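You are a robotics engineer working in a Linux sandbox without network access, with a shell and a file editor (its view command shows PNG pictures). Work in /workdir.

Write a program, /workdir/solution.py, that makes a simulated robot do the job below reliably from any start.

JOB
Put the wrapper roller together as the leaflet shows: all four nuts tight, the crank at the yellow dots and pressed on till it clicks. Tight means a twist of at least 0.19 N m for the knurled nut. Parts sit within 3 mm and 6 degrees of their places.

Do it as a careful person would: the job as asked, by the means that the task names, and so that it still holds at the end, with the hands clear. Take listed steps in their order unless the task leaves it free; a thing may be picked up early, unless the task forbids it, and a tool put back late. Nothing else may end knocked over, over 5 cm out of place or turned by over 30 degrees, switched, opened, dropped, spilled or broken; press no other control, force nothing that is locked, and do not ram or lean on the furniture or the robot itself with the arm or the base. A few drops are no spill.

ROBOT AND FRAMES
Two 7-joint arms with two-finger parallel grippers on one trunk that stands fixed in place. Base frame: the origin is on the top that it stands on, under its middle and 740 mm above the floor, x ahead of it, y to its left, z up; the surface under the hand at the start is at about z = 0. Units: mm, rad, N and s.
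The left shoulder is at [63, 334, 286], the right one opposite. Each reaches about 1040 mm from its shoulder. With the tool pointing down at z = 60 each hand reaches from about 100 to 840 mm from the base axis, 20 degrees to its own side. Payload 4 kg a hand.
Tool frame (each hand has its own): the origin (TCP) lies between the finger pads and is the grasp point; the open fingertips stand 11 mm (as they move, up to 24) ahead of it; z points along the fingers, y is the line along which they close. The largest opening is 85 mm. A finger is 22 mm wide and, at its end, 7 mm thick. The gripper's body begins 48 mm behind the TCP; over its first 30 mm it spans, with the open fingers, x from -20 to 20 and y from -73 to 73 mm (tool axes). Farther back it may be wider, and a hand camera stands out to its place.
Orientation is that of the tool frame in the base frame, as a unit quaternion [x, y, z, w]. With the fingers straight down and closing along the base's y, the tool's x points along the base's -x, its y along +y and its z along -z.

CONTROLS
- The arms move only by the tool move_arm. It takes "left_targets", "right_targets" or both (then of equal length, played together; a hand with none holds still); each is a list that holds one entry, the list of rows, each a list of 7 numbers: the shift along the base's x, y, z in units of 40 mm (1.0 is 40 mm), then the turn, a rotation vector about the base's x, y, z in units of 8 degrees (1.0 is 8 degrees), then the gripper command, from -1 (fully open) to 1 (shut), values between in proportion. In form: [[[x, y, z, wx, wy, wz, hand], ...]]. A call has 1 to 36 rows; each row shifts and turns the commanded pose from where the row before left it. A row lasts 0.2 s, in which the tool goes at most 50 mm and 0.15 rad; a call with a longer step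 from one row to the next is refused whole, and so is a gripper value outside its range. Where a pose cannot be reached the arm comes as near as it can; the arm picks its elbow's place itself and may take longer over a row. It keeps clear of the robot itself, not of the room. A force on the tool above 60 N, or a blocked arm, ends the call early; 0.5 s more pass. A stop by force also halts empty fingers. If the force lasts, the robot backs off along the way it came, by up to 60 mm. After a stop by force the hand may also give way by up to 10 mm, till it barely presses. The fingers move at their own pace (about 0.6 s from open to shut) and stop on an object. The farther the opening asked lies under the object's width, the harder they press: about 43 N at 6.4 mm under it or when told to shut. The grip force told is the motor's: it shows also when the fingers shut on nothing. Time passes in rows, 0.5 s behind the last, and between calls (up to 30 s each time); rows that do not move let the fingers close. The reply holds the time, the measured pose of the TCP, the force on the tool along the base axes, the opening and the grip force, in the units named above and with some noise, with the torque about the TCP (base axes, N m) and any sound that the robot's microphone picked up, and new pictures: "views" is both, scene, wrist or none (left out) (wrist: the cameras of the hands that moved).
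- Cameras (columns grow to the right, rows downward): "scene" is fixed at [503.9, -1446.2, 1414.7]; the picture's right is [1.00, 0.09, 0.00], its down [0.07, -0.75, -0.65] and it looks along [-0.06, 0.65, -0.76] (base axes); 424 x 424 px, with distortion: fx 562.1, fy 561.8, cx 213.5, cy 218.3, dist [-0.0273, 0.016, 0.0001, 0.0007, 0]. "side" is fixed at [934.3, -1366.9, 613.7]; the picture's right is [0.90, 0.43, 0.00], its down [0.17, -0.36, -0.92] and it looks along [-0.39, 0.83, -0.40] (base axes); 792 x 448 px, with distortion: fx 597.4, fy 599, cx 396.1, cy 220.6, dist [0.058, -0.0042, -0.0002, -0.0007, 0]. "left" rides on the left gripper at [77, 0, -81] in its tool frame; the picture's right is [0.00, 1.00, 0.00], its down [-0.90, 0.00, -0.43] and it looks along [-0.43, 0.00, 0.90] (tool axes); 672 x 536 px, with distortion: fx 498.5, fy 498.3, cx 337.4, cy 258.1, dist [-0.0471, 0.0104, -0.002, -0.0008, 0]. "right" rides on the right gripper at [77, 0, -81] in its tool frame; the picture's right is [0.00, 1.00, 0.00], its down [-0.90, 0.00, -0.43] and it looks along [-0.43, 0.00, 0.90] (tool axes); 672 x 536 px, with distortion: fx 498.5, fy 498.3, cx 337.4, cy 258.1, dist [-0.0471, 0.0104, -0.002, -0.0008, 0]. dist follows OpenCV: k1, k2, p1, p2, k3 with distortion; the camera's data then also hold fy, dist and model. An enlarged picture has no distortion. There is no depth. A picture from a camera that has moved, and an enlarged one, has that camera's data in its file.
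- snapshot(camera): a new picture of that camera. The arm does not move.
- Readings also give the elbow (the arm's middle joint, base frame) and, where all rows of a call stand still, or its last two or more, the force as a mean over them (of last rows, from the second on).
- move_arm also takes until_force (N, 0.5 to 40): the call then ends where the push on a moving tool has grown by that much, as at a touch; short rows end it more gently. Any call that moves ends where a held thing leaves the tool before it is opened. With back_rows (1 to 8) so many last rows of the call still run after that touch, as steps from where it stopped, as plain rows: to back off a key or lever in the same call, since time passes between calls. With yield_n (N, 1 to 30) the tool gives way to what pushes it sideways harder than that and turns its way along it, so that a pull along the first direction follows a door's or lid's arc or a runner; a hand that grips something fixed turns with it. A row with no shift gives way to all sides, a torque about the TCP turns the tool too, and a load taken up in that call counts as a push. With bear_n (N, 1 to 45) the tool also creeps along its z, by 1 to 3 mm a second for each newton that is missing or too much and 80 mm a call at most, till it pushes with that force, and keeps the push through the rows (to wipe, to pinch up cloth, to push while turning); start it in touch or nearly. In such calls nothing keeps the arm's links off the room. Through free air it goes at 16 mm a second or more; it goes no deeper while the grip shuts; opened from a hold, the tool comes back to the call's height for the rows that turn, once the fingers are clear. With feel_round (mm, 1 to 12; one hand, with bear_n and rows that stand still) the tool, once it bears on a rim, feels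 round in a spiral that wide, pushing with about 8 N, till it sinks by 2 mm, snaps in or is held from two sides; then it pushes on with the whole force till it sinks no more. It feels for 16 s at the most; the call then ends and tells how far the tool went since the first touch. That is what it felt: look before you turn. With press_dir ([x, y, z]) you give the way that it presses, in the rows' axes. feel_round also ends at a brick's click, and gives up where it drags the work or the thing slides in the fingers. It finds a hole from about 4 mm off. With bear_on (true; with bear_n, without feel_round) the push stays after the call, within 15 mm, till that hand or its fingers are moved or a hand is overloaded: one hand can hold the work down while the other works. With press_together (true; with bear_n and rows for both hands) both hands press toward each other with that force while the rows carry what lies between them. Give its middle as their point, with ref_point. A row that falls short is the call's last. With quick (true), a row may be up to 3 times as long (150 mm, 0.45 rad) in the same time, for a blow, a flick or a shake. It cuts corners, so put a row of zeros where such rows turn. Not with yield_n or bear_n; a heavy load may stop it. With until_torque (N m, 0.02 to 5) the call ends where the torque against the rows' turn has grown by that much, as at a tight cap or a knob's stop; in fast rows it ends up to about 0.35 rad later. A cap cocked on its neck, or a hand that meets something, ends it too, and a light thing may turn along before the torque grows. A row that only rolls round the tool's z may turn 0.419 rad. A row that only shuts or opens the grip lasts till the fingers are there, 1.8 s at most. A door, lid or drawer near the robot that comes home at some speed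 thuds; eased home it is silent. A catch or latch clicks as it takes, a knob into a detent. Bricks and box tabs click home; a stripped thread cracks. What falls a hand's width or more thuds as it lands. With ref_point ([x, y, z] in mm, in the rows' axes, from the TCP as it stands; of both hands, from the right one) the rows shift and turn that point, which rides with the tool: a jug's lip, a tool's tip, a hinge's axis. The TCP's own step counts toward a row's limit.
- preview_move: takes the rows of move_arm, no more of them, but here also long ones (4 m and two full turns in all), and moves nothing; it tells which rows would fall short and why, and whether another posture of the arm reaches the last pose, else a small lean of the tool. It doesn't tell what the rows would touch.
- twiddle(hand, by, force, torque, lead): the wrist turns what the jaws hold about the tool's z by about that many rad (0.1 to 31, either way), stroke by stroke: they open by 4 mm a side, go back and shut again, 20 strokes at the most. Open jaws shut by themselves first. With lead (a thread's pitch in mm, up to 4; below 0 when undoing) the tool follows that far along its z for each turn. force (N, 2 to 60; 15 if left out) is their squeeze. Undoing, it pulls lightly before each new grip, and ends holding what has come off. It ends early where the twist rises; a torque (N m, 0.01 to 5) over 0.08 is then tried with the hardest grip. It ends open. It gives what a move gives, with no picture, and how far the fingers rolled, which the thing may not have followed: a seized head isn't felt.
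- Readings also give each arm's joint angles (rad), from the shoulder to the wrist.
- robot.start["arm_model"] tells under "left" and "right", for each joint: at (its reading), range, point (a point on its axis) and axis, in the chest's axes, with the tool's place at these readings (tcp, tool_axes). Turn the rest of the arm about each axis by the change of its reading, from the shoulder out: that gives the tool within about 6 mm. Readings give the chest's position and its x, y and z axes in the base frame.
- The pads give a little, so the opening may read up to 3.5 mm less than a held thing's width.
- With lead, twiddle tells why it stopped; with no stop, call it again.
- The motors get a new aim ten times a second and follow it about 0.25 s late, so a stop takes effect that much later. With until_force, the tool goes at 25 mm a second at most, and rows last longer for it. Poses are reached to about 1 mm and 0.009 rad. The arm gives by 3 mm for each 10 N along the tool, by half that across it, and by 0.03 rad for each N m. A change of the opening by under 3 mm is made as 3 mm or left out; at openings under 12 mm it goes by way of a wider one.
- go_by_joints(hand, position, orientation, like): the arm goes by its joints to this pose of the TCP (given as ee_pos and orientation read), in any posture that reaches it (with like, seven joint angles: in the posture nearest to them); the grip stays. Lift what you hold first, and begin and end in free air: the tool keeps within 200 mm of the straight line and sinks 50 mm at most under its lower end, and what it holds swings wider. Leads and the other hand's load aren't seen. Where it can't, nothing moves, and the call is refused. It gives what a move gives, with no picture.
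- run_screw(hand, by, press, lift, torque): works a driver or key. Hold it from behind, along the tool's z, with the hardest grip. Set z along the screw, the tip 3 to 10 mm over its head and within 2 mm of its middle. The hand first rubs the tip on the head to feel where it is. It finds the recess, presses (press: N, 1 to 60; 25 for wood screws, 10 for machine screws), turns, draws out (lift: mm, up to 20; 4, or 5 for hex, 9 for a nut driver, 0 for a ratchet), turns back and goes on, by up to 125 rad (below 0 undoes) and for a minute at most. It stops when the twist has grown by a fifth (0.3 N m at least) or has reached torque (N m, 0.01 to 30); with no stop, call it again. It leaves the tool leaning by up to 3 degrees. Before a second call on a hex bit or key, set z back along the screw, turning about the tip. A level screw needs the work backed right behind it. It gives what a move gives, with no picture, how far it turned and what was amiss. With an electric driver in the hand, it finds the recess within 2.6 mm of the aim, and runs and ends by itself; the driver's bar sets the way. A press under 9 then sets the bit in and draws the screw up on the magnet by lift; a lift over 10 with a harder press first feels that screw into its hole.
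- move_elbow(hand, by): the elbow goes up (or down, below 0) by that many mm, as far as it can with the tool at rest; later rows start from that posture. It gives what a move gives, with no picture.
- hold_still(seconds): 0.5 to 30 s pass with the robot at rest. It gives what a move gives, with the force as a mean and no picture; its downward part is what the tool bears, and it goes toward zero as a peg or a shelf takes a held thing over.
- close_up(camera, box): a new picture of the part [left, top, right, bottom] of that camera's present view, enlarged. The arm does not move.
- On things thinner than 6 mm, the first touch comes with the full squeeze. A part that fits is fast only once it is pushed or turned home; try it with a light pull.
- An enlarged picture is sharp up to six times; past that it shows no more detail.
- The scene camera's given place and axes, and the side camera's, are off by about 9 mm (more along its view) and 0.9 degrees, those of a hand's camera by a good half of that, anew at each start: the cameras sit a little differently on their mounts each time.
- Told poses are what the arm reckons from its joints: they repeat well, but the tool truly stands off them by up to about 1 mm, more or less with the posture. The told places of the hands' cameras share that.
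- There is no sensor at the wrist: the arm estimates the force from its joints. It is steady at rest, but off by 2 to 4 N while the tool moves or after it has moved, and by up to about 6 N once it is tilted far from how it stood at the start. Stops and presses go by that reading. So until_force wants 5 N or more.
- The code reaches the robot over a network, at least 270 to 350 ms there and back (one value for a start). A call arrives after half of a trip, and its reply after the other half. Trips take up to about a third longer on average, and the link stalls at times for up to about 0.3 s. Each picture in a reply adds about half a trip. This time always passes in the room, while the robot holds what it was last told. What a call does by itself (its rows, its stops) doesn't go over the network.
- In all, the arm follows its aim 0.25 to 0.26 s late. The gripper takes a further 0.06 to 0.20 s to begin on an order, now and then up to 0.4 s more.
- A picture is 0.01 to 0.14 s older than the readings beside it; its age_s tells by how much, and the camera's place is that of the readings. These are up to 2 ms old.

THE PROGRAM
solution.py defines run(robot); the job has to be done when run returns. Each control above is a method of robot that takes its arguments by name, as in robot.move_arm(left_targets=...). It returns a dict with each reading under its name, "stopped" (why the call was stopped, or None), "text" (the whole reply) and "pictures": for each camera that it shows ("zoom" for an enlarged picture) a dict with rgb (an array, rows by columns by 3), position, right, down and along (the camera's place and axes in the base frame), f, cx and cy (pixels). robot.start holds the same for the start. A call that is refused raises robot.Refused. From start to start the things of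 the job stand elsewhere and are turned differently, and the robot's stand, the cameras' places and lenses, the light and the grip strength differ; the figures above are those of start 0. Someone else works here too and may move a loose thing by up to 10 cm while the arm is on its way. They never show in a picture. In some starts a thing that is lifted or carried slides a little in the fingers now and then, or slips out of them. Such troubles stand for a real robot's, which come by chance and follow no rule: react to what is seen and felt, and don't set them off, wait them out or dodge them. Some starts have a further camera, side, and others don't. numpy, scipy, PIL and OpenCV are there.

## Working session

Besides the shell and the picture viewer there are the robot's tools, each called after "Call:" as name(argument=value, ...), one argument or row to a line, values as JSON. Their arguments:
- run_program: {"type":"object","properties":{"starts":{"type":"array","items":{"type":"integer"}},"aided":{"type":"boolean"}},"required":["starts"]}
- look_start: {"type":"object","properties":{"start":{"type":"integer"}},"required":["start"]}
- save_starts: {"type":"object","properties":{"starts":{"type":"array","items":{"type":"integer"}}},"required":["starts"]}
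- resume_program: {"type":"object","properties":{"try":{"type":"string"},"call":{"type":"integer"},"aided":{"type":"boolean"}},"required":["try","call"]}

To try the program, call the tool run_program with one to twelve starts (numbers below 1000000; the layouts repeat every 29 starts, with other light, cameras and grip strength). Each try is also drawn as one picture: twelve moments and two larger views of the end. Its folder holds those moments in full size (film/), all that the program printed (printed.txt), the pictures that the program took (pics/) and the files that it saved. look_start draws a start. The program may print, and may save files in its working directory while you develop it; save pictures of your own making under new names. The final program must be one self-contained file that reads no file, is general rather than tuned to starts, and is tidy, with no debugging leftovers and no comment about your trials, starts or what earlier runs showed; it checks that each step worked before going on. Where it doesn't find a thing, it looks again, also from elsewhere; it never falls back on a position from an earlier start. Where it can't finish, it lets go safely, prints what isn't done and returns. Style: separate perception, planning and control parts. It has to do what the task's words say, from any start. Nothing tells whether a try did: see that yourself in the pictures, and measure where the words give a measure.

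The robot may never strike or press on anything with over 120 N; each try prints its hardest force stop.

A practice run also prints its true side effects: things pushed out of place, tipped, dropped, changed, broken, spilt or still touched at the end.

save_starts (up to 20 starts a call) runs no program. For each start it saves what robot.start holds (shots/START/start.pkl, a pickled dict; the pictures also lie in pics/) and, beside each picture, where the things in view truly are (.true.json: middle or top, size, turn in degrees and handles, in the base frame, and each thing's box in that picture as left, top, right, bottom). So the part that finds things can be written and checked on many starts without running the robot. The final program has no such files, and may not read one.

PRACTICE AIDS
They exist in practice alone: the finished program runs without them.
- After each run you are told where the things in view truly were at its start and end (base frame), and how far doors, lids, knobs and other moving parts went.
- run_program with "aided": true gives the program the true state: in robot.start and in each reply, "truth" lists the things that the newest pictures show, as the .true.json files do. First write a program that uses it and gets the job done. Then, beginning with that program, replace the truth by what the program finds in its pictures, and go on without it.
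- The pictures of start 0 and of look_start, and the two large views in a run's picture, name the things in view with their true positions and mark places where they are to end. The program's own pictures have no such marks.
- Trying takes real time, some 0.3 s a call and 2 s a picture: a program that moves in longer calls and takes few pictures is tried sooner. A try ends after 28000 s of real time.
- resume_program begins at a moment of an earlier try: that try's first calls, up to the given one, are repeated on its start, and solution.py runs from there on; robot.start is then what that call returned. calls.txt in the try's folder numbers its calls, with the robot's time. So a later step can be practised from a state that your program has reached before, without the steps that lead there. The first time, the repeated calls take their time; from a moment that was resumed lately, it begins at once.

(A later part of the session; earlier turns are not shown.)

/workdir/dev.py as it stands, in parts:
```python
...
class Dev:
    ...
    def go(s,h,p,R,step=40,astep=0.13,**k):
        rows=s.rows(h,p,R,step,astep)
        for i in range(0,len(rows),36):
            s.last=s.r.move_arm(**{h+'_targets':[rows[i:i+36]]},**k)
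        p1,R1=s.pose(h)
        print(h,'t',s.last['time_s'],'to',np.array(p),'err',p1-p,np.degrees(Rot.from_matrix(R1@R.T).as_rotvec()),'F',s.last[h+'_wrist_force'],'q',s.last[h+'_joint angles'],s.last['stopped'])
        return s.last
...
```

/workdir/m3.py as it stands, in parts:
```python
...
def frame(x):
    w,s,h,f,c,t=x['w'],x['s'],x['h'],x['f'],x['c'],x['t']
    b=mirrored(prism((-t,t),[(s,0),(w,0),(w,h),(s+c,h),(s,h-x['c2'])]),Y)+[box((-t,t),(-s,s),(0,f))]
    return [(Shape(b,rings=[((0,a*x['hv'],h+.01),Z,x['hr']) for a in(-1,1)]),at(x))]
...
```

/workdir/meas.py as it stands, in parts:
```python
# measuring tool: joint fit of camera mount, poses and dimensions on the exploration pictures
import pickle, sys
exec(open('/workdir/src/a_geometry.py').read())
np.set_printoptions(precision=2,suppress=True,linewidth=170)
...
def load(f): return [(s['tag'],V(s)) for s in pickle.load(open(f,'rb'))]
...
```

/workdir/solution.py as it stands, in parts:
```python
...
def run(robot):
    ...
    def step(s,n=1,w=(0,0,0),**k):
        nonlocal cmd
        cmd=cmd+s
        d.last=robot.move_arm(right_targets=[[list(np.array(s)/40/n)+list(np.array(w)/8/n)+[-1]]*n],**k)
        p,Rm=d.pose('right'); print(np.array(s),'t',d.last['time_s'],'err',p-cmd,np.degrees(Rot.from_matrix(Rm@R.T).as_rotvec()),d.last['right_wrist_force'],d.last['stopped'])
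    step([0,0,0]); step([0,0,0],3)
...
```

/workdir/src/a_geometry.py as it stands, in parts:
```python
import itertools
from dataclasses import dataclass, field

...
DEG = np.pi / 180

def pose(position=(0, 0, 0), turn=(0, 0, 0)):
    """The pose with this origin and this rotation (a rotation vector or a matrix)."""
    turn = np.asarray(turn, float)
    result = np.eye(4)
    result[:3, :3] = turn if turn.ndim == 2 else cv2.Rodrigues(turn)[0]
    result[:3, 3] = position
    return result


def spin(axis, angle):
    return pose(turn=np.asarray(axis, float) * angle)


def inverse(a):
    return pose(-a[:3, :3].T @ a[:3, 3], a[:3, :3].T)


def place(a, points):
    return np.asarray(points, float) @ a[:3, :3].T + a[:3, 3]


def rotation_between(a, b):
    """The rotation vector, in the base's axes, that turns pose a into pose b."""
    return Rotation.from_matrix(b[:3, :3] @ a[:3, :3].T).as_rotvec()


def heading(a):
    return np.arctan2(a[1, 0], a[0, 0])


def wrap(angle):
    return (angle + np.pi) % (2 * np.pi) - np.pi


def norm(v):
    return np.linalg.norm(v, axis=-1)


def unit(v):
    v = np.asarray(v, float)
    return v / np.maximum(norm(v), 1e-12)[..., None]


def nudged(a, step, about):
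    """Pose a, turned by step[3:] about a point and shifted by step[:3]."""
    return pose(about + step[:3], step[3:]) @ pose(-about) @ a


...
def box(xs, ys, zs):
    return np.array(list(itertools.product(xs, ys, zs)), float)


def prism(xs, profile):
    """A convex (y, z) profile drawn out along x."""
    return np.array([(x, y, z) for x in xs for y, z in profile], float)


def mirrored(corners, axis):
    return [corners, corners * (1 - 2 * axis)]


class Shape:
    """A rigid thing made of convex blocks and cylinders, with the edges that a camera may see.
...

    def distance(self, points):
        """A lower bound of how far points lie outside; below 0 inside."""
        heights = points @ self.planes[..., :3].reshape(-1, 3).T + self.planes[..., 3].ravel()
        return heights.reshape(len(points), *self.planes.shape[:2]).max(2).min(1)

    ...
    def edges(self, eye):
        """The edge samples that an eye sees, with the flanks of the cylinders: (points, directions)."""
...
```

```bash
cd /workdir; cat > src/b_models.py <<'EOF'


# ======================================================================================
# MODELS: the parts, the plate and the robot
# A part's x runs along the rollers and its z up when it is in its place. The plate's
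# x points to the yellow dots, and its origin lies on the table under its middle.
# ======================================================================================

PLATE_TOP = 12.0
FRAME_X, ROD_Y, ROD_TOP = 85.0, 30.0, 130.0
PEG_X, PEG_Y, PEG_TOP = 40.0, 55.0, 26.0
DOTS = np.array([(85.2, -62.2, PLATE_TOP), (85.2, 62.2, PLATE_TOP)])
FRAME_HEIGHT, SLOT_FLOOR = 88.4, 22.0
BLOCK_HEIGHT, BLOCK_AXIS = 33.0, 25.6
BAR_HEIGHT, NUT_HEIGHT = 12.0, 14.0
RAMP_LOW, RAMP_HIGH = 35.0, 58.0
SHAFT_END, CRANK_THROW = 120.0, 44.0
CRADLE_AXIS, CRADLE_PITCH = 29.0, 70.0


def plate_shape():
    rods = [(x, y) for x in (-FRAME_X, FRAME_X) for y in (-ROD_Y, ROD_Y)]
    pegs = [(x, y) for x in (-PEG_X, PEG_X) for y in (-PEG_Y, PEG_Y)]
    return Shape([box((-102.9, 102.9), (-79.6, 79.6), (0, PLATE_TOP))],
                 [((*p, PLATE_TOP), (*p, ROD_TOP - 1), 2.9) for p in rods]
                 + [((*p, PLATE_TOP), (*p, PEG_TOP - 1), 3.5) for p in pegs],
                 [(dot, Z, 8.0) for dot in DOTS] + [((*p, PEG_TOP), Z, 2.75) for p in pegs]
                 + [((*p, ROD_TOP), Z, 1.95) for p in rods], pitch=2.5)


def frame_shape():
    post = prism((-9, 9), [(12.5, 0), (41, 0), (41, FRAME_HEIGHT), (14.5, FRAME_HEIGHT), (12.5, FRAME_HEIGHT - 3)])
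    return Shape(mirrored(post, Y) + [box((-9, 9), (-12.5, 12.5), (0, SLOT_FLOOR))],
                 rings=[((0, y, FRAME_HEIGHT), Z, 4.0) for y in (-ROD_Y, ROD_Y)])


def block_shape():
    cheek = prism((-13, 13), [(5.4, 0), (12, 0), (12, BLOCK_HEIGHT), (7.4, BLOCK_HEIGHT), (5.4, BLOCK_HEIGHT - 3)])
    flanges = [f for pair in mirrored(box((9.75, 13), (12, 16.5), (0, BLOCK_HEIGHT)), Y) for f in mirrored(pair, X)]
    return Shape(mirrored(cheek, Y) + flanges + [box((-13, 13), (-5.4, 5.4), (0, BLOCK_AXIS - 5))], pitch=1.2)


def bar_shape():
    return Shape([box((-9, 9), (-41, 41), (0, BAR_HEIGHT))],
                 rings=[((0, y, BAR_HEIGHT), Z, 4.0) for y in (-ROD_Y, ROD_Y)])


def nut_shape():
    return Shape(cylinders=[((0, 0, 0.2), (0, 0, NUT_HEIGHT - 0.2), 12.8)],
                 rings=[((0, 0, z), Z, r) for z in (0, NUT_HEIGHT) for r in (12.5, 4.15)], pitch=0.8)


def ramp_shape():
    return Shape([prism((-66, 66), [(-20, 0), (20, 0), (20, RAMP_HIGH), (-20, RAMP_LOW)])], pitch=2)


def roller_shape(end):
    """A roller about its axis; its gear is at -x."""
    return Shape(cylinders=[(-69 * X, 69 * X, 16), (-100 * X, (end - 1) * X, 5), (-109 * X, -100 * X, 16.5)],
                 rings=[(x * X, X, r) for x, r in ((-69.3, 16), (69.3, 16), (end, 4), (-100, 16.5), (-109, 16.5))])


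def crank_shape():
    """The crank as it hangs, about the mouth of its hub."""
    low = -CRANK_THROW * Z
    return Shape([box((17, 22), (-9, 9), (-CRANK_THROW, 0))],
                 [(0 * X, 22 * X, 10), (low + 17 * X, low + 22 * X, 10), (low + 24 * X, low + 60.5 * X, 10)],
                 [(0 * X, X, 10), (0 * X, X, 5.5), (22 * X, X, 10), (low + 17 * X, X, 10), (low + 24 * X, X, 10),
                  (low + 60.5 * X, X, 10), (low + 62.5 * X, X, 8)], pitch=1.2)


def cradle_shape():
    """The rollers' cradle, about the table point midway between them."""
    half = CRADLE_PITCH / 2
    walls = [box((79.5, 91), (-half - 24.5, half + 24.5), (8, CRADLE_AXIS - 5))]
    walls += [box((79.5, 91), ys, (CRADLE_AXIS - 5, 32))
              for ys in ((-half - 24.5, -half - 6.2), (6.2 - half, half - 6.2), (half + 6.2, half + 24.5))]
    return Shape([box((-100, 100), (-half - 24.5, half + 24.5), (0, 8))] + [w for p in walls for w in mirrored(p, X)],
                 pitch=2.5)


PLATE, CRADLE = plate_shape(), cradle_shape()
SHAPES = {"frame": frame_shape(), "block": block_shape(), "bar": bar_shape(), "nut": nut_shape(),
          "ramp": ramp_shape(), "drive roller": roller_shape(SHAFT_END), "pressure roller": roller_shape(100),
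          "crank": crank_shape()}

TOOL_DOWN = pose(turn=np.diag([-1.0, 1, -1]))
FULL_OPENING = 85.0


def tip_reach(opening):
    """How far the fingertips stand ahead of the TCP."""
    return np.sqrt(57.5 ** 2 - (opening / 2 - 5.7) ** 2) - 33.0


@functools.cache
def hand_shape(opening):
    """The gripper, its camera and the wrist in the tool frame, at an opening in whole mm."""
    face, tip = opening / 2, tip_reach(opening)
    knuckle = 62 + 11 * np.sqrt(opening / FULL_OPENING)
    finger = [box((-11, 11), (face, face + 7.5), (tip - 38, tip)),
              box((-11, 11), (face + 7.5, face + 13.5), (tip - 40, tip - 5)),
              prism((-19.5, 19.5), [(face + 1.5, tip - 41), (face + 13, tip - 39), (20, -80), (7, -78)]),
              prism((-13.5, 13.5), [(face + 13, tip - 38), (face + 28, tip - 44), (face + 32, tip - 51),
                                    (knuckle, -73), (knuckle, -92), (30, -92)])]
    body = [box((-20, 20), (-22, 22), (-80, -50)), box((-26, 26), (-44, 44), (-120, -75)),
            box((35, 97), (-14, 14), (-125, -76)), box((-60, -35), (-16, 16), (-122, -78)),
            box((25, 74), (-49, 49), (-170, -132))]
    return Shape([piece for part in finger for piece in mirrored(part, Y)] + body,
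                 [(-92 * Z, -145 * Z, 39), (-145 * Z, -355 * Z, 48)], pitch=12)


def stand_shape(shoulders):
    """The robot's fixed parts: the post in its middle and the arms' columns."""
    return Shape([box((-108, 70), (-30, 30), (80, 122))],
                 [((0, 0, 0), (0, 0, 85), 53), ((-4, 0, 110), (-200, 0, 820), 23)]
                 + [((x, y, 0), (x, y, z + 50), 50) for x, y, z in shoulders], pitch=12)
EOF
python3 - <<'EOF'
s=open('/workdir/src/a_geometry.py').read()
s=s.replace("import itertools\n","import functools\nimport itertools\n")
s=s.replace('''    def distance(self, points):''','''    @functools.cached_property
    def skin(self):
        """Points spread over the surface, for tests of clearance."""
        spacing, layers = min(2.5 * self.pitch, 14), []
        for piece in self.pieces:
            for a, b, c in piece[ConvexHull(piece).simplices]:
                count = int(max(norm(b - a), norm(c - a), norm(c - b)) / spacing) + 1
                i, j = np.array([(i, j) for i in range(count + 1) for j in range(count + 1 - i)]).T[..., None] / count
                layers.append(a + i * (b - a) + j * (c - a))
        points = np.vstack([self.corners] + layers)
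        return points[np.unique(np.round(points / (0.7 * spacing)), axis=0, return_index=True)[1]]

    def distance(self, points):''')
open('/workdir/src/a_geometry.py','w').write(s)
EOF
cat > src/c_perception.py <<'EOF'


# ======================================================================================
# PERCEPTION: models fitted to the edges in the hand camera's pictures
# ======================================================================================

@dataclass(eq=False)
class Body:
    """A shape at a pose in the base frame."""
    shape: Shape
    pose: np.ndarray
    kind: str = ""

    @property
    def centre(self):
        return place(self.pose, self.shape.centre)

    @property
    def corners(self):
        return place(self.pose, self.shape.corners)

    @property
    def skin(self):
        return place(self.pose, self.shape.skin)

    def at(self, new_pose):
        return Body(self.shape, new_pose, self.kind)

    def hides(self, eye, points, margin=-0.15):
        back = inverse(self.pose)
        return self.shape.hides(place(back, eye), place(back, points), margin)

    def distance(self, points):
        return self.shape.distance(place(inverse(self.pose), points))


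def told_camera(picture):
    u, _, vt = np.linalg.svd(np.array([picture["right"], picture["down"], picture["along"]], float).T)
    return pose(picture["position"], u @ vt)


class View:
    """A picture, where it was taken from, and the hand that stood before the lens."""

    def __init__(self, picture, mount_error, hand):
        self.rgb = np.asarray(picture["rgb"])
        self.size = np.array(self.rgb.shape[1::-1])
        self.told = told_camera(picture)
        self.mount_error = mount_error
        self.hand = hand
        self.focal = np.array([picture["f"], picture.get("fy") or picture["f"]])
        self.middle = np.array([picture["cx"], picture["cy"]])
        self.bend = np.zeros(5) if picture.get("dist") is None else np.asarray(picture["dist"], float)

    @property
    def camera(self):
        return self.told @ self.mount_error

    @property
    def eye(self):
        return self.camera[:3, 3]

    def scale(self, point):
        """Pixels for each mm at a point."""
        return self.focal[0] / max((point - self.eye) @ self.camera[:3, 2], 20)

    def project(self, points):
        local = place(inverse(self.camera), points)
        x, y = np.clip(local[..., :2] / np.maximum(local[..., 2:], 1), -1.5, 1.5).T
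        k1, k2, p1, p2, k3 = self.bend
        r = x * x + y * y
        gain = 1 + r * (k1 + r * (k2 + r * k3))
        bent = [x * gain + 2 * p1 * x * y + p2 * (r + 2 * x * x), y * gain + p1 * (r + 2 * y * y) + 2 * p2 * x * y]
        return np.array(bent).T * self.focal + self.middle

    def cast(self, pixels, height):
        """Where the rays through pixels meet a level plane."""
        flat = (np.asarray(pixels, float).reshape(-1, 1, 2) - self.middle) / self.focal
        flat = cv2.undistortPoints(flat, np.eye(3), self.bend).reshape(-1, 2)
        rays = np.c_[flat, np.ones(len(flat))] @ self.camera[:3, :3].T
        return self.eye + rays * ((height - self.eye[2]) / np.minimum(rays[:, 2], -0.05))[:, None]

    def contains(self, pixels, border=3):
        return ((pixels >= border) & (pixels < self.size - border)).all(-1)

    def shows(self, points, blockers=()):
        """Which points lie in the picture with nothing known before them."""
        seen = self.contains(self.project(points))
        for body, margin in [(self.hand, 0.8)] + [(body, -0.15) for body in blockers]:
            if seen.any():
                seen[seen] = ~body.hides(self.eye, points[seen], margin)
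        return seen

    def silhouette(self, body):
        mask = np.zeros(self.rgb.shape[:2], np.uint8)
        for piece in body.shape.pieces:
            points = place(body.pose, piece)
            if ((points - self.eye) @ self.camera[:3, 2]).min() > 10:
                cv2.fillConvexPoly(mask, cv2.convexHull(np.round(self.project(points)).astype(np.int32)), 1)
        return mask > 0

    @functools.cached_property
    def smooth(self):
        return cv2.GaussianBlur(self.rgb.astype(np.float32), (0, 0), 0.8)

    @functools.cached_property
    def slopes(self):
        return [cv2.Sobel(self.smooth, cv2.CV_32F, dx, 1 - dx, scale=1 / 8) for dx in (1, 0)]

    @functools.cached_property
    def grain(self):
        """The slope that the picture's noise alone gives."""
        return max(0.5, float(np.median(norm(self.slopes[0][::3, ::3]))))

    def trace(self, body, blockers=()):
        """The body's edge samples in sight: points, their pixels and the edges' normals in the picture."""
        points, directions = body.shape.edges(place(inverse(body.pose), self.eye))
        points, directions = place(body.pose, points), directions @ body.pose[:3, :3].T
        seen = self.shows(points, blockers) & (norm(np.cross(directions, unit(points - self.eye))) > 0.2)
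        points, directions = points[seen], directions[seen]
        pixels = self.project(points)
        along = unit(self.project(points + 0.1 * directions) - pixels)
        return points, pixels, along[:, ::-1] * (-1, 1)

    def nearest_edges(self, pixels, normals, reach):
        """For each sample, the offset along its normal to the likeliest edge, and a weight from 0 to 1."""
        steps = np.arange(-np.ceil(reach) - 1, np.ceil(reach) + 2)
        along = normals[:, ::-1] * (1, -1)
        line = pixels[:, None] + steps[:, None] * normals[:, None]
        gx, gy = [sum(cv2.remap(slope, (line + k * along[:, None]).astype(np.float32), None, cv2.INTER_LINEAR)
                      for k in (-1.5, 0, 1.5)) / 3 for slope in self.slopes]
        nx, ny = normals.T[..., None, None]
        strength = norm(gx * nx + gy * ny)
        aligned = np.maximum(strength - 1.5 * norm(gy * nx - gx * ny), 0)
        before, here, after = strength[:, :-2], strength[:, 1:-1], strength[:, 2:]
        peaks = aligned[:, 1:-1] * ((here >= before) & (here >= after))
        best = (np.sqrt(peaks) * np.exp(-0.5 * (steps[1:-1] / (0.6 * reach + 0.5)) ** 2)).argmax(1)
        a, b, c, peak = (table[np.arange(len(best)), best] for table in (before, here, after, peaks))
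        offsets = steps[1:-1][best] + np.clip(0.5 * (a - c) / np.minimum(a - 2 * b + c, -1e-6), -1, 1)
        return offsets, np.clip((peak / self.grain - 1) / 5, 0, 1)

    def pulls(self, body, reach, blockers=()):
        """How the picture pulls on each edge sample: points, pixels per mm of shift, offsets, weights."""
        points, pixels, normals = self.trace(body, blockers)
        if not len(points):
            return points, points, np.zeros(0), np.zeros(0)
        offsets, weights = self.nearest_edges(pixels, normals, reach)
        gains = np.array([((self.project(points + 0.01 * axis) - pixels) * normals).sum(1) / 0.01 for axis in (X, Y, Z)])
        return points, gains.T, offsets, weights

    def support(self, body, blockers=()):
        """The share of the body's edges in sight that the picture bears out, and their number."""
        slack = max(1.3, 0.45 * self.scale(body.centre))
        _, _, offsets, weights = self.pulls(body, slack + 1, blockers)
        return float(np.sum(weights * (np.abs(offsets) < slack)) / max(len(weights), 1)), len(weights)


ON_TABLE = np.array([20, 20, 1e-3, 1e-5, 1e-5, 0.5])


def refine(views, body, leeway=ON_TABLE, reach=3.0, blockers=(), axes=np.eye(3), rounds=6):
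    """Fit a body to the edges in some views.

    leeway tells how far it may plausibly shift along and turn about the given axes; reach (mm) how far
    the edges are sought at first.
    """
    about, total = body.centre, np.zeros(6)
    to_base = np.kron(np.eye(2), axes)
    for share in np.linspace(0, 1, rounds):
        matrix = np.diag(8.0 / leeway ** 2)
        vector = -matrix @ total
        for view in views:
            pixels = max(reach * view.scale(about), 2.0) ** (1 - share) * 2.0 ** share
            points, gains, offsets, weights = view.pulls(body, pixels, blockers)
            rows = np.c_[gains, np.cross(points - about, gains)] @ to_base
            weights = weights / (1 + (offsets / (0.4 * pixels)) ** 2)
            matrix += rows.T @ (rows * weights[:, None])
            vector += rows.T @ (offsets * weights)
        step = np.linalg.solve(matrix, vector)
        total += step
        body = body.at(nudged(body.pose, to_base @ step, about))
    return body


def find_dots(view):
    """Pixels of the flat yellow spots that are as large and as round as the plate's dots."""
    r, g, b = view.smooth.transpose(2, 0, 1) + 1
    mask = ((g - b) / r > 0.25) & (g / r > 0.62) & (g / r < 1.05) & (g > 70)
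    count, labels, stats, _ = cv2.connectedComponentsWithStats(mask.astype(np.uint8))
    dots = []
    for index in np.flatnonzero((stats[:, 4] > 60) & (stats[:, 4] < 6000)):
        pixels = np.argwhere(labels == index)[:, ::-1]
        spread = 2 * np.sqrt(np.linalg.eigvalsh(np.cov(view.cast(pixels, PLATE_TOP)[:, :2].T)))
        if np.abs(spread - 8).max() < 1.3:
            dots.append(pixels.mean(0))
    return dots


def find_plate(view, blockers=()):
    """The plate, from its two dots and its edges, or None."""
    spots = [view.cast(dot, PLATE_TOP)[0] for dot in find_dots(view)]
    found = []
    for first, second in itertools.permutations(spots, 2):
        if abs(norm(second - first) - norm(DOTS[1] - DOTS[0])) < 9:
            turn = spin(Z, np.arctan2(*(second - first)[1::-1]) - np.pi / 2)
            guess = Body(PLATE, pose((first + second) / 2 - place(turn, DOTS.mean(0))) @ turn, "plate")
            loose = refine([view], guess, np.array([20, 20, 10, 0.02, 0.02, 0.5]), 5, blockers, rounds=8)
            found.append((view.support(loose, blockers)[0], len(found), guess))
    return max(found)[2] if found and max(found)[0] > 0.3 else None


def calibrate(views, plate):
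    """How the camera truly sits on its mount, and the plate, from views of the plate from many sides."""
    leeway = np.array([6, 6, 6, 0.012, 0.012, 0.012, 30, 30, 0.3, 0.2])

    def apply(values):
        for view in views:
            view.mount_error = pose(values[:3], values[3:6])
        return plate.at(pose(values[6:9]) @ plate.pose @ spin(Z, values[9]))

    sightings = [(view, dot) for view in views for dot in find_dots(view)]

    def dot_errors(values):
        dots = place(apply(values).pose, DOTS)
        errors = [min(view.project(dots) - dot, key=norm) for view, dot in sightings]
        return np.concatenate(errors + [values / leeway])

    values = least_squares(dot_errors, np.zeros(10), x_scale=leeway, loss="soft_l1").x
    for reach in (6, 5, 4, 3, 2.5, 2, 2):
        body = apply(values)
        matrix = np.diag(8.0 / leeway ** 2)
        vector = -matrix @ values
        for view in views:
            points, gains, offsets, weights = view.pulls(body, reach)
            axes = view.camera[:3, :3]
            rows = np.c_[-gains @ axes, -np.cross(points - view.eye, gains) @ axes,
                         gains, np.cross(points - body.pose[:3, 3], gains)[:, 2]]
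            weights = weights / (1 + (offsets / (0.4 * reach)) ** 2)
            matrix += rows.T @ (rows * weights[:, None])
            vector += rows.T @ (offsets * weights)
        values = values + np.linalg.solve(matrix, vector)
    plate = apply(values)
    return views[0].mount_error, plate
EOF
cat > src/e_planning.py <<'EOF'


# ======================================================================================
# PLANNING: what the arm can reach, and along which way
# ======================================================================================

def tool_pose(position, facing, lean=0.0):
    """The tool with its camera facing a compass direction; a lean above 0 points the fingers that way too."""
    return pose(position) @ spin(Z, facing) @ spin(Y, -lean) @ TOOL_DOWN


class Kinematics:
    """One arm's joints, from the model that the robot tells."""

    def __init__(self, start, side):
        model = start["arm_model"][side]
        chest = pose(start["chest position"], np.array(start["chest axes"], float).T)
        self.at, self.limits = np.array(model["at"]), np.array(model["range"])
        self.points = place(chest, model["point"])
        self.axes = unit(np.array(model["axis"]) @ chest[:3, :3].T)
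        self.tool = chest @ pose(model["tcp"], Rotation.from_matrix(np.array(model["tool_axes"]).T).as_matrix())
        self.shoulder = np.r_[self.points[0, :2], self.points[1, 2]]
        self.upper_arm, self.forearm = norm(self.points[3] - self.points[1]), norm(self.points[5] - self.points[3])
        self.hand_length = norm(self.tool[:3, 3] - self.points[5])
        self.spans = [np.sqrt(self.upper_arm ** 2 + self.forearm ** 2 + 2 * self.upper_arm * self.forearm * np.cos(bend))
                      for bend in self.limits[3, ::-1]]

    def wrist(self, tool):
        return tool[:3, 3] - self.hand_length * tool[:3, 2]

    def slack(self, tool):
        """How far the wrist is from the nearest and the farthest that it can be from the shoulder."""
        span = norm(self.wrist(tool) - self.shoulder)
        return min(span - self.spans[0], self.spans[1] - span)

    def forward(self, joints):
        """The tool's pose, and each joint's point and axis."""
        carried, points, axes = np.eye(4), [], []
        for point, axis, turn in zip(self.points, self.axes, joints - self.at):
            points.append(place(carried, point))
            axes.append(carried[:3, :3] @ axis)
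            turned = spin(axis, turn)
            turned[:3, 3] = point - turned[:3, :3] @ point
            carried = carried @ turned
        return carried @ self.tool, np.array(points), np.array(axes)

    def solve(self, tool, seed, margin=0.04):
        """Joint angles near a seed that reach a pose, or None."""
        joints = np.array(seed, float)
        for _ in range(60):
            now, points, axes = self.forward(joints)
            error = np.r_[tool[:3, 3] - now[:3, 3], 300 * rotation_between(now, tool)]
            if norm(error) < 1:
                return joints
            jacobian = np.c_[np.cross(axes, now[:3, 3] - points), 300 * axes].T
            step = jacobian.T @ np.linalg.solve(jacobian @ jacobian.T + 100 * np.eye(6), error)
            joints = np.clip(joints + step * min(1, 0.4 / np.abs(step).max()), *(self.limits + (margin, -margin)).T)
        return None

    def posture(self, tool):
        """A posture for a pose with the elbow up and the joints far from their ends, or None."""
        if self.slack(tool) < 0:
            return None
        bearing = np.arctan2(*(self.wrist(tool) - self.shoulder)[1::-1]) * np.sign(self.axes[0, 2])
        found = [self.solve(tool, [bearing, 0.6, 0, 1.5, roll, 1.0, twist])
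                 for roll, twist in ((0, 0), (0, -2), (0, 2), (-1.3, 0), (1.3, 0))]
        found = [joints for joints in found if joints is not None]
        return min(found, key=lambda joints: norm(joints[[2, 2, 4, 6]])) if found else None

    def polar(self, tool):
        """A pose as seen from the shoulder: bearing, radius, height, lean (two numbers) and twist."""
        x, y, z = tool[:3, 3] - self.shoulder * (1, 1, 0)
        local = spin(Z, -np.arctan2(y, x)) @ tool @ TOOL_DOWN
        lean = unit(np.cross(Z, local[:3, 2])) * np.arccos(np.clip(local[2, 2], -1, 1))
        twist = heading(pose(turn=-lean) @ local) % (2 * np.pi)
        return np.array([np.arctan2(y, x), np.hypot(x, y), z, lean[0], lean[1], twist])

    def from_polar(self, values):
        bearing, radius, z, lean_x, lean_y, twist = values
        return (pose(self.shoulder * (1, 1, 0)) @ spin(Z, bearing) @ pose((radius, 0, z), (lean_x, lean_y, 0))
                @ spin(Z, twist) @ TOOL_DOWN)

    def strain(self, tool):
        """From 0 to 1, how near the last joint comes to its end, which lies where the camera faces outward."""
        return float(np.clip(1 - abs(wrap(self.polar(tool)[5])) / (50 * DEG), 0, 1))

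    def swings(self, start, goal):
        """Ways from pose to pose round the shoulder; the first keeps the last joint off its end."""
        a, b = self.polar(start), self.polar(goal)
        other = b - np.r_[np.zeros(5), 2 * np.pi * np.sign(b[5] - a[5])]
        for end in (b, other):
            count = int(np.ceil(max(np.abs((end - a) / (0.2, 100, 100, 0.3, 0.3, 0.6)).max(), 1)))
            yield [self.from_polar(a + (end - a) * k / count) for k in range(1, count + 1)]


def between(a, b, share):
    return pose(a[:3, 3] + share * (b[:3, 3] - a[:3, 3]), share * rotation_between(a, b)) @ pose(turn=a[:3, :3])


def clearance(mover, bodies):
    """The least distance from a body to some others, as far as it is under 40 mm."""
    least = 40.0
    for body in bodies:
        if mover.distance(body.centre[None])[0] < body.shape.radius + least:
            points = body.skin
            points = points[norm(points - mover.centre) < mover.shape.radius + least]
            if len(points):
                least = min(least, mover.distance(points).min())
    return least


def viewpoints(kinematics, mount, target, distance, facing=None):
    """Reachable tool poses that aim the camera at a point, the most upright and unstrained first."""
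    found = []
    for way, lean, stretch in itertools.product(np.arange(0, 360, 15) * DEG, np.array([-20, -10, 0, 12, 24]) * DEG,
                                                (1, 0.8)):
        tool = tool_pose((0, 0, 0), way, lean)
        tool[:3, 3] = target - place(tool @ mount, (0, 0, distance * stretch))
        if kinematics.slack(tool) > 20 and kinematics.strain(tool) < 0.4:
            cost = abs(lean + 10 * DEG) + 3 * (1 - stretch) + kinematics.strain(tool)
            found.append((cost + (0 if facing is None else 0.4 * abs(wrap(way - facing))), len(found), tool))
    return [tool for _, _, tool in sorted(found)]
EOF
cat > src/f_control.py <<'EOF'


# ======================================================================================
# CONTROL: moving one arm and its gripper
# ======================================================================================

class Setback(Exception):
    """A step did not work out; it may be tried again."""


class Arm:
    """One arm: what it last read, where it was told to be, and its moves."""

    def __init__(self, robot, side):
        self.robot, self.side = robot, side
        self.reading = robot.start
        self.kinematics = Kinematics(robot.start, side)
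        self.aim = self.tool
        self.command = -1.0

    def read(self, name):
        return np.array(self.reading[f"{self.side}_{name}"], float)

    @property
    def tool(self):
        return pose(self.read("ee_pos"), Rotation.from_quat(self.read("orientation")).as_matrix())

    @property
    def gap(self):
        return float(self.read("finger_gap"))

    def _rows(self, path, stride=np.inf, turn=np.inf):
        rows = []
        for a, b in zip([self.aim] + path, path):
            shift, rotation = b[:3, 3] - a[:3, 3], rotation_between(a, b)
            count = int(max(1, np.ceil(norm(shift) / stride), np.ceil(norm(rotation) / turn)))
            rows += [[*(shift / count / 40).tolist(), *(rotation / count / (8 * DEG)).tolist(), self.command]] * count
        return rows

    def _play(self, rows, **options):
        self.reading = self.robot.move_arm(**{f"{self.side}_targets": [rows]}, **options)
        return self.reading["stopped"]

    def reaches(self, path):
        """Whether the robot says that it can follow a path from where it is."""
        try:
            reply = self.robot.preview_move(**{f"{self.side}_targets": [self._rows(path)]})
        except self.robot.Refused:
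            return False
        return "fall short" not in reply["text"]

    def follow(self, path, stride=44.0, **options):
        """Go through some poses; gives the reason if it was stopped."""
        rows, stopped = self._rows(path, stride, 0.14), None
        for first in range(0, len(rows), 36):
            stopped = stopped or self._play(rows[first:first + 36], **options)
        self.aim = path[-1]
        if stopped or norm(self.tool[:3, 3] - self.aim[:3, 3]) > 5:
            self.rest()
            self.aim = self.tool
        return stopped

    def rest(self, seconds=0.5):
        self.reading = self.robot.hold_still(seconds=seconds)

    def open_to(self, opening):
        self.command = float(np.clip(1 - 2 * opening / FULL_OPENING, -1, 1))
        self._play([[0.0] * 6 + [self.command]])

    def repose(self, goal):
        """Go to a pose by the joints, into a good posture for it."""
        joints = self.kinematics.posture(goal)
        if joints is None:
            return False
        try:
            self.reading = self.robot.go_by_joints(hand=self.side, position=goal[:3, 3].tolist(), like=joints.tolist(),
                                                   orientation=Rotation.from_matrix(goal[:3, :3]).as_quat().tolist())
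        except self.robot.Refused:
            return False
        self.aim = self.tool
        return not self.reading["stopped"]
EOF
cat > build.py <<'EOF'
import glob,sys,re
src=''.join(open(f).read() for f in sorted(glob.glob('/workdir/src/*.py')))
open('/workdir/lib.py','w').write(src)
if len(sys.argv)>1:
    open('/workdir/solution.py','w').write(src+('' if sys.argv[1]=='final' else '\n\n'+open(sys.argv[1]).read()))
EOF
cat > x_survey.py <<'EOF'
import pickle,time
np.set_printoptions(precision=2,suppress=True,linewidth=170)
def run(robot):
    left,arm=Arm(robot,'left'),Arm(robot,'right'); K=arm.kinematics
    mount=inverse(arm.tool)@told_camera(robot.start['pictures']['right'])
    left.follow([tool_pose((290,70,430),0), tool_pose((330,20,650),-50*DEG,35*DEG), tool_pose((370,-30,850),-50*DEG,70*DEG)])
    print('left',left.tool[:3,3],left.read('joint angles'),left.read('elbow'),left.read('wrist_force'))
    stand=Body(stand_shape([K.shoulder,left.kinematics.shoulder]),np.eye(4))
    shots=[]; err=np.eye(4); plate=None
    def goto(t):
        if clearance(Body(hand_shape(85),t),[stand])<25 or (t[0,3]+t[1,3])*.707>(200 if plate is None else (plate.centre[0]+plate.centre[1])*.707+190): return False
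        for p in K.swings(arm.aim,t):
            if arm.reaches(p):
                st=arm.follow(p)
                if st: print('stopped',st)
                return True
        ok=arm.repose(t); print('repose',ok)
        return ok
    def shot(tag,box=None):
        arm.rest()
        pic=robot.snapshot(camera='right')['pictures']['right'] if box is None else robot.close_up(camera='right',box=box)['pictures']['zoom']
        shots.append(dict(tag=tag,pic=pic,tool=arm.tool,gap=arm.gap,q=arm.read('joint angles')))
        m=inverse(mount)@inverse(arm.tool)@told_camera(pic)
        print(tag,arm.tool[:3,3],arm.read('joint angles'),'mount',m[:3,3],rotation_between(np.eye(4),m)/DEG)
        return View(pic,err,Body(hand_shape(85),arm.tool))
    def look(tag,P,D,facing=None):
        if facing is None: facing=heading(arm.tool@TOOL_DOWN)
        for t in viewpoints(K,mount,np.array(P,float),D,facing):
            if not stand.hides(place(t@mount,(0,0,0)),np.array([P],float),10)[0] and goto(t): return shot(tag)
        print('no view',P)
    up=arm.aim.copy(); up[2,3]=max(up[2,3],300); arm.follow([up])
    v=look('first',(340,-280,0),470,90*DEG)
    plate=find_plate(v); print('plate',plate.centre,heading(plate.pose)/DEG)
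    vs=[]
    for f,l,D in ((105,-25,330),(135,12,400),(180,-5,340),(225,10,400),(270,-25,330),(330,0,340)):
        t=tool_pose((0,0,0),heading(plate.pose)+f*DEG,l*DEG); t[:3,3]=place(plate.pose,(0,0,45))-place(t@mount,(0,0,D))
        if K.slack(t)>10 and goto(t): vs.append(shot('cal'))
    err,plate=calibrate(vs,plate); print('cal',len(vs),err[:3,3],rotation_between(np.eye(4),err)/DEG,plate.pose[:3,3],heading(plate.pose)/DEG,[round(v.support(plate)[0],2) for v in vs])
    for u,w in ((0,170),(280,200),(330,-20),(260,-180),(0,-190),(-250,-190),(-330,-20),(-280,170)):
        look('survey',place(plate.pose,(u,w,0)),450)
    pickle.dump(dict(shots=shots,err=err,plate=plate.pose,mount=mount,start={k:v for k,v in robot.start.items() if k!='pictures'}),open('survey.pkl','wb'))
EOF
python3 build.py x_survey.py; time python3 -c "
from lib import *
import pickle
s=pickle.load(open('shots/0/start.pkl','rb')); K=Kinematics(s,'right'); print(K.shoulder,K.spans,K.hand_length)
s2=pickle.load(open('shots/5/start.pkl','rb')); print(K.forward(np.array(s2['right_joint angles']))[0].round(3),s2['right_ee_pos'])
for f in (0,20,90,180,270,340): print(f,K.posture(tool_pose((460,-330,100),f*DEG)).round(2))
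t=tool_pose((400,-100,50),2,.3); print(abs(K.from_polar(K.polar(t))-t).max(), len(hand_shape(85).skin), {k:(len(s.points),len(s.skin)) for k,s in SHAPES.items()})
"
```

```text
[  59.966 -329.988  285.7  ] [np.float64(243.2440747483866), np.float64(735.1868177787073)] 309.50008077543697
[[-1.00000e+00 -0.00000e+00 -0.00000e+00  4.52071e+02]
 [-0.00000e+00  1.00000e+00  2.00000e-03 -6.00229e+02]
 [ 0.00000e+00  2.00000e-03 -1.00000e+00  2.63218e+02]
 [ 0.00000e+00  0.00000e+00  0.00000e+00  1.00000e+00]] [452.3, -601.3, 263.4]
0 [-0.55  0.66 -0.8   1.94  0.64  0.82  2.53]
20 [ 0.49  0.58  0.71  1.98 -0.53  0.78 -2.27]
90 [ 0.28  0.52  0.39  1.97 -0.29  0.71 -1.28]
180 [-0.01  0.5  -0.01  1.96  0.    0.68 -0.  ]
270 [-0.29  0.54 -0.4   1.95  0.31  0.71  1.28]
340 [-0.49  0.63 -0.71  1.94  0.57  0.79  2.25]
1.1102230246251565e-16 1735 {'frame': (768, 2238), 'block': (686, 1402), 'bar': (328, 568), 'nut': (260, 1078), 'ramp': (442, 1847), 'drive roller': (288, 3002), 'pressure roller': (288, 2923), 'crank': (449, 1555)}
real	0m1.062s
user	0m1.157s
sys	0m0.099s
```

Call:
run_program(
  starts=[10,25],
  aided=true,
)

```text
start 10: the program crashed; ended at 11 s after 7 calls; force stops 0; side effects: none; picture: runs/009_start10/film.png
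truly, at the start (base frame, mm): side frame middle [229.0, -301.0, 44.0], turned -40.0 degrees; bridge bar middle [54.0, -429.0, 6.0], turned -35.0 degrees; bearing block middle [320.0, -210.0, 17.0], turned 151.0 degrees; bearing block middle [219.0, -142.0, 17.0], turned -30.0 degrees; dough ramp middle [196.0, -488.0, 29.0], turned 100.0 degrees; side frame middle [389.0, -537.0, 44.0], turned -46.0 degrees; bridge bar middle [525.0, -577.0, 6.0], turned 35.0 degrees; bearing block middle [611.0, -420.0, 17.0], turned 77.0 degrees; bearing block middle [355.0, -729.0, 17.0], turned -9.0 degrees; dough ramp middle [527.0, -486.0, 29.0], turned -37.0 degrees; drive roller middle [449.0, -298.0, 29.0], turned 44.0 degrees; pressure roller middle [492.0, -242.0, 29.0], turned 44.0 degrees; knurled nut middle [231.0, -214.0, 7.0], turned 115.0 degrees; knurled nut middle [505.0, -623.0, 7.0], turned -29.0 degrees; knurled nut middle [599.0, -612.0, 7.0], turned -148.0 degrees; crank middle [720.0, -491.0, 10.0], turned 36.0 degrees
truly, at the end (base frame, mm): side frame middle [229.0, -301.0, 44.0], turned -40.0 degrees; bridge bar middle [54.0, -429.0, 6.0], turned -35.0 degrees; bearing block middle [320.0, -210.0, 17.0], turned 151.0 degrees; bearing block middle [219.0, -142.0, 17.0], turned -30.0 degrees; dough ramp middle [196.0, -488.0, 29.0], turned 100.0 degrees; side frame middle [389.0, -537.0, 44.0], turned -46.0 degrees; bridge bar middle [525.0, -577.0, 6.0], turned 35.0 degrees; bearing block middle [611.0, -420.0, 17.0], turned 77.0 degrees; bearing block middle [355.0, -729.0, 17.0], turned -9.0 degrees; dough ramp middle [527.0, -486.0, 29.0], turned -37.0 degrees; drive roller middle [449.0, -298.0, 29.0], turned 44.0 degrees; pressure roller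 middle [492.0, -242.0, 29.0], turned 44.0 degrees; knurled nut middle [170.0, -247.0, 7.0], turned 67.0 degrees; knurled nut middle [231.0, -214.0, 7.0], turned 115.0 degrees; knurled nut middle [505.0, -623.0, 7.0], turned -29.0 degrees; knurled nut middle [599.0, -612.0, 7.0], turned -148.0 degrees
left [370.1 -52.4 265.3] [ 0.35  0.65 -0.98  1.37  0.54  1.39  1.82] [296.9 252.  624.9] [-0.3  0.5  0.5]
first [ 339.1 -344.1  358.8] [ 0.17 -0.07  0.03  1.77  0.18  1.47 -1.73] mount [ 0.72  0.43 -0.04] [ 0.05 -0.02  0.04]
Traceback (most recent call last):
  File "solution.py", line 771, in run
    plate=find_plate(v); print('plate',plate.centre,heading(plate.pose)/DEG)
                                       ^^^^^^^^^^^^
AttributeError: 'NoneType' object has no attribute 'centre'

start 25: the program crashed; ended at 14 s after 6 calls; force stops 0; side effects: none; picture: runs/009_start25/film.png
truly, at the start (base frame, mm): side frame middle [81.0, -190.0, 44.0], turned -20.0 degrees; bridge bar middle [4.0, -260.0, 6.0], turned -50.0 degrees; bearing block middle [290.0, 99.0, 17.0], turned 176.0 degrees; bearing block middle [94.0, 174.0, 17.0], turned -40.0 degrees; dough ramp middle [215.0, 60.0, 29.0], turned -47.0 degrees; side frame middle [196.0, -321.0, 44.0], turned -29.0 degrees; bridge bar middle [481.0, -472.0, 6.0], turned -47.0 degrees; bearing block middle [403.0, -382.0, 17.0], turned 13.0 degrees; bearing block middle [527.0, -137.0, 17.0], turned -138.0 degrees; dough ramp middle [525.0, -265.0, 29.0], turned -49.0 degrees; drive roller middle [369.0, -77.0, 29.0], turned 47.0 degrees; pressure roller middle [410.0, -19.0, 29.0], turned 47.0 degrees; knurled nut middle [115.0, -110.0, 7.0], turned 143.0 degrees; knurled nut middle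 [136.0, -51.0, 7.0], turned 139.0 degrees; knurled nut middle [522.0, -345.0, 7.0], turned -162.0 degrees; knurled nut middle [572.0, -367.0, 7.0], turned -27.0 degrees
truly, at the end (base frame, mm): side frame middle [81.0, -190.0, 44.0], turned -20.0 degrees; bridge bar middle [4.0, -260.0, 6.0], turned -50.0 degrees; bearing block middle [290.0, 99.0, 17.0], turned 176.0 degrees; bearing block middle [94.0, 174.0, 17.0], turned -40.0 degrees; dough ramp middle [215.0, 60.0, 29.0], turned -47.0 degrees; side frame middle [196.0, -321.0, 44.0], turned -29.0 degrees; bridge bar middle [481.0, -472.0, 6.0], turned -47.0 degrees; bearing block middle [403.0, -382.0, 17.0], turned 13.0 degrees; bearing block middle [527.0, -137.0, 17.0], turned -138.0 degrees; dough ramp middle [525.0, -265.0, 29.0], turned -49.0 degrees; drive roller middle [369.0, -77.0, 29.0], turned 47.0 degrees; pressure roller middle [410.0, -19.0, 29.0], turned 47.0 degrees; knurled nut middle [115.0, -110.0, 7.0], turned 143.0 degrees; knurled nut middle [136.0, -51.0, 7.0], turned 139.0 degrees; knurled nut middle [522.0, -345.0, 7.0], turned -162.0 degrees; knurled nut middle [572.0, -367.0, 7.0], turned -27.0 degrees
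left [369.4 -28.8 849.9] [ 2.12 -0.1   1.01  0.69  0.26  1.28  3.06] [ 86.1 356.4 704.8] [ 1.9  1.6 -0.7]
first [ 341.  -344.7  359. ] [ 0.13 -0.07 -0.01  1.77  0.17  1.46 -1.73] mount [-0.91  0.26  0.23] [-0.03  0.06  0.02]
Traceback (most recent call last):
  File "solution.py", line 771, in run
    plate=find_plate(v); print('plate',plate.centre,heading(plate.pose)/DEG)
                                       ^^^^^^^^^^^^
AttributeError: 'NoneType' object has no attribute 'centre'
```

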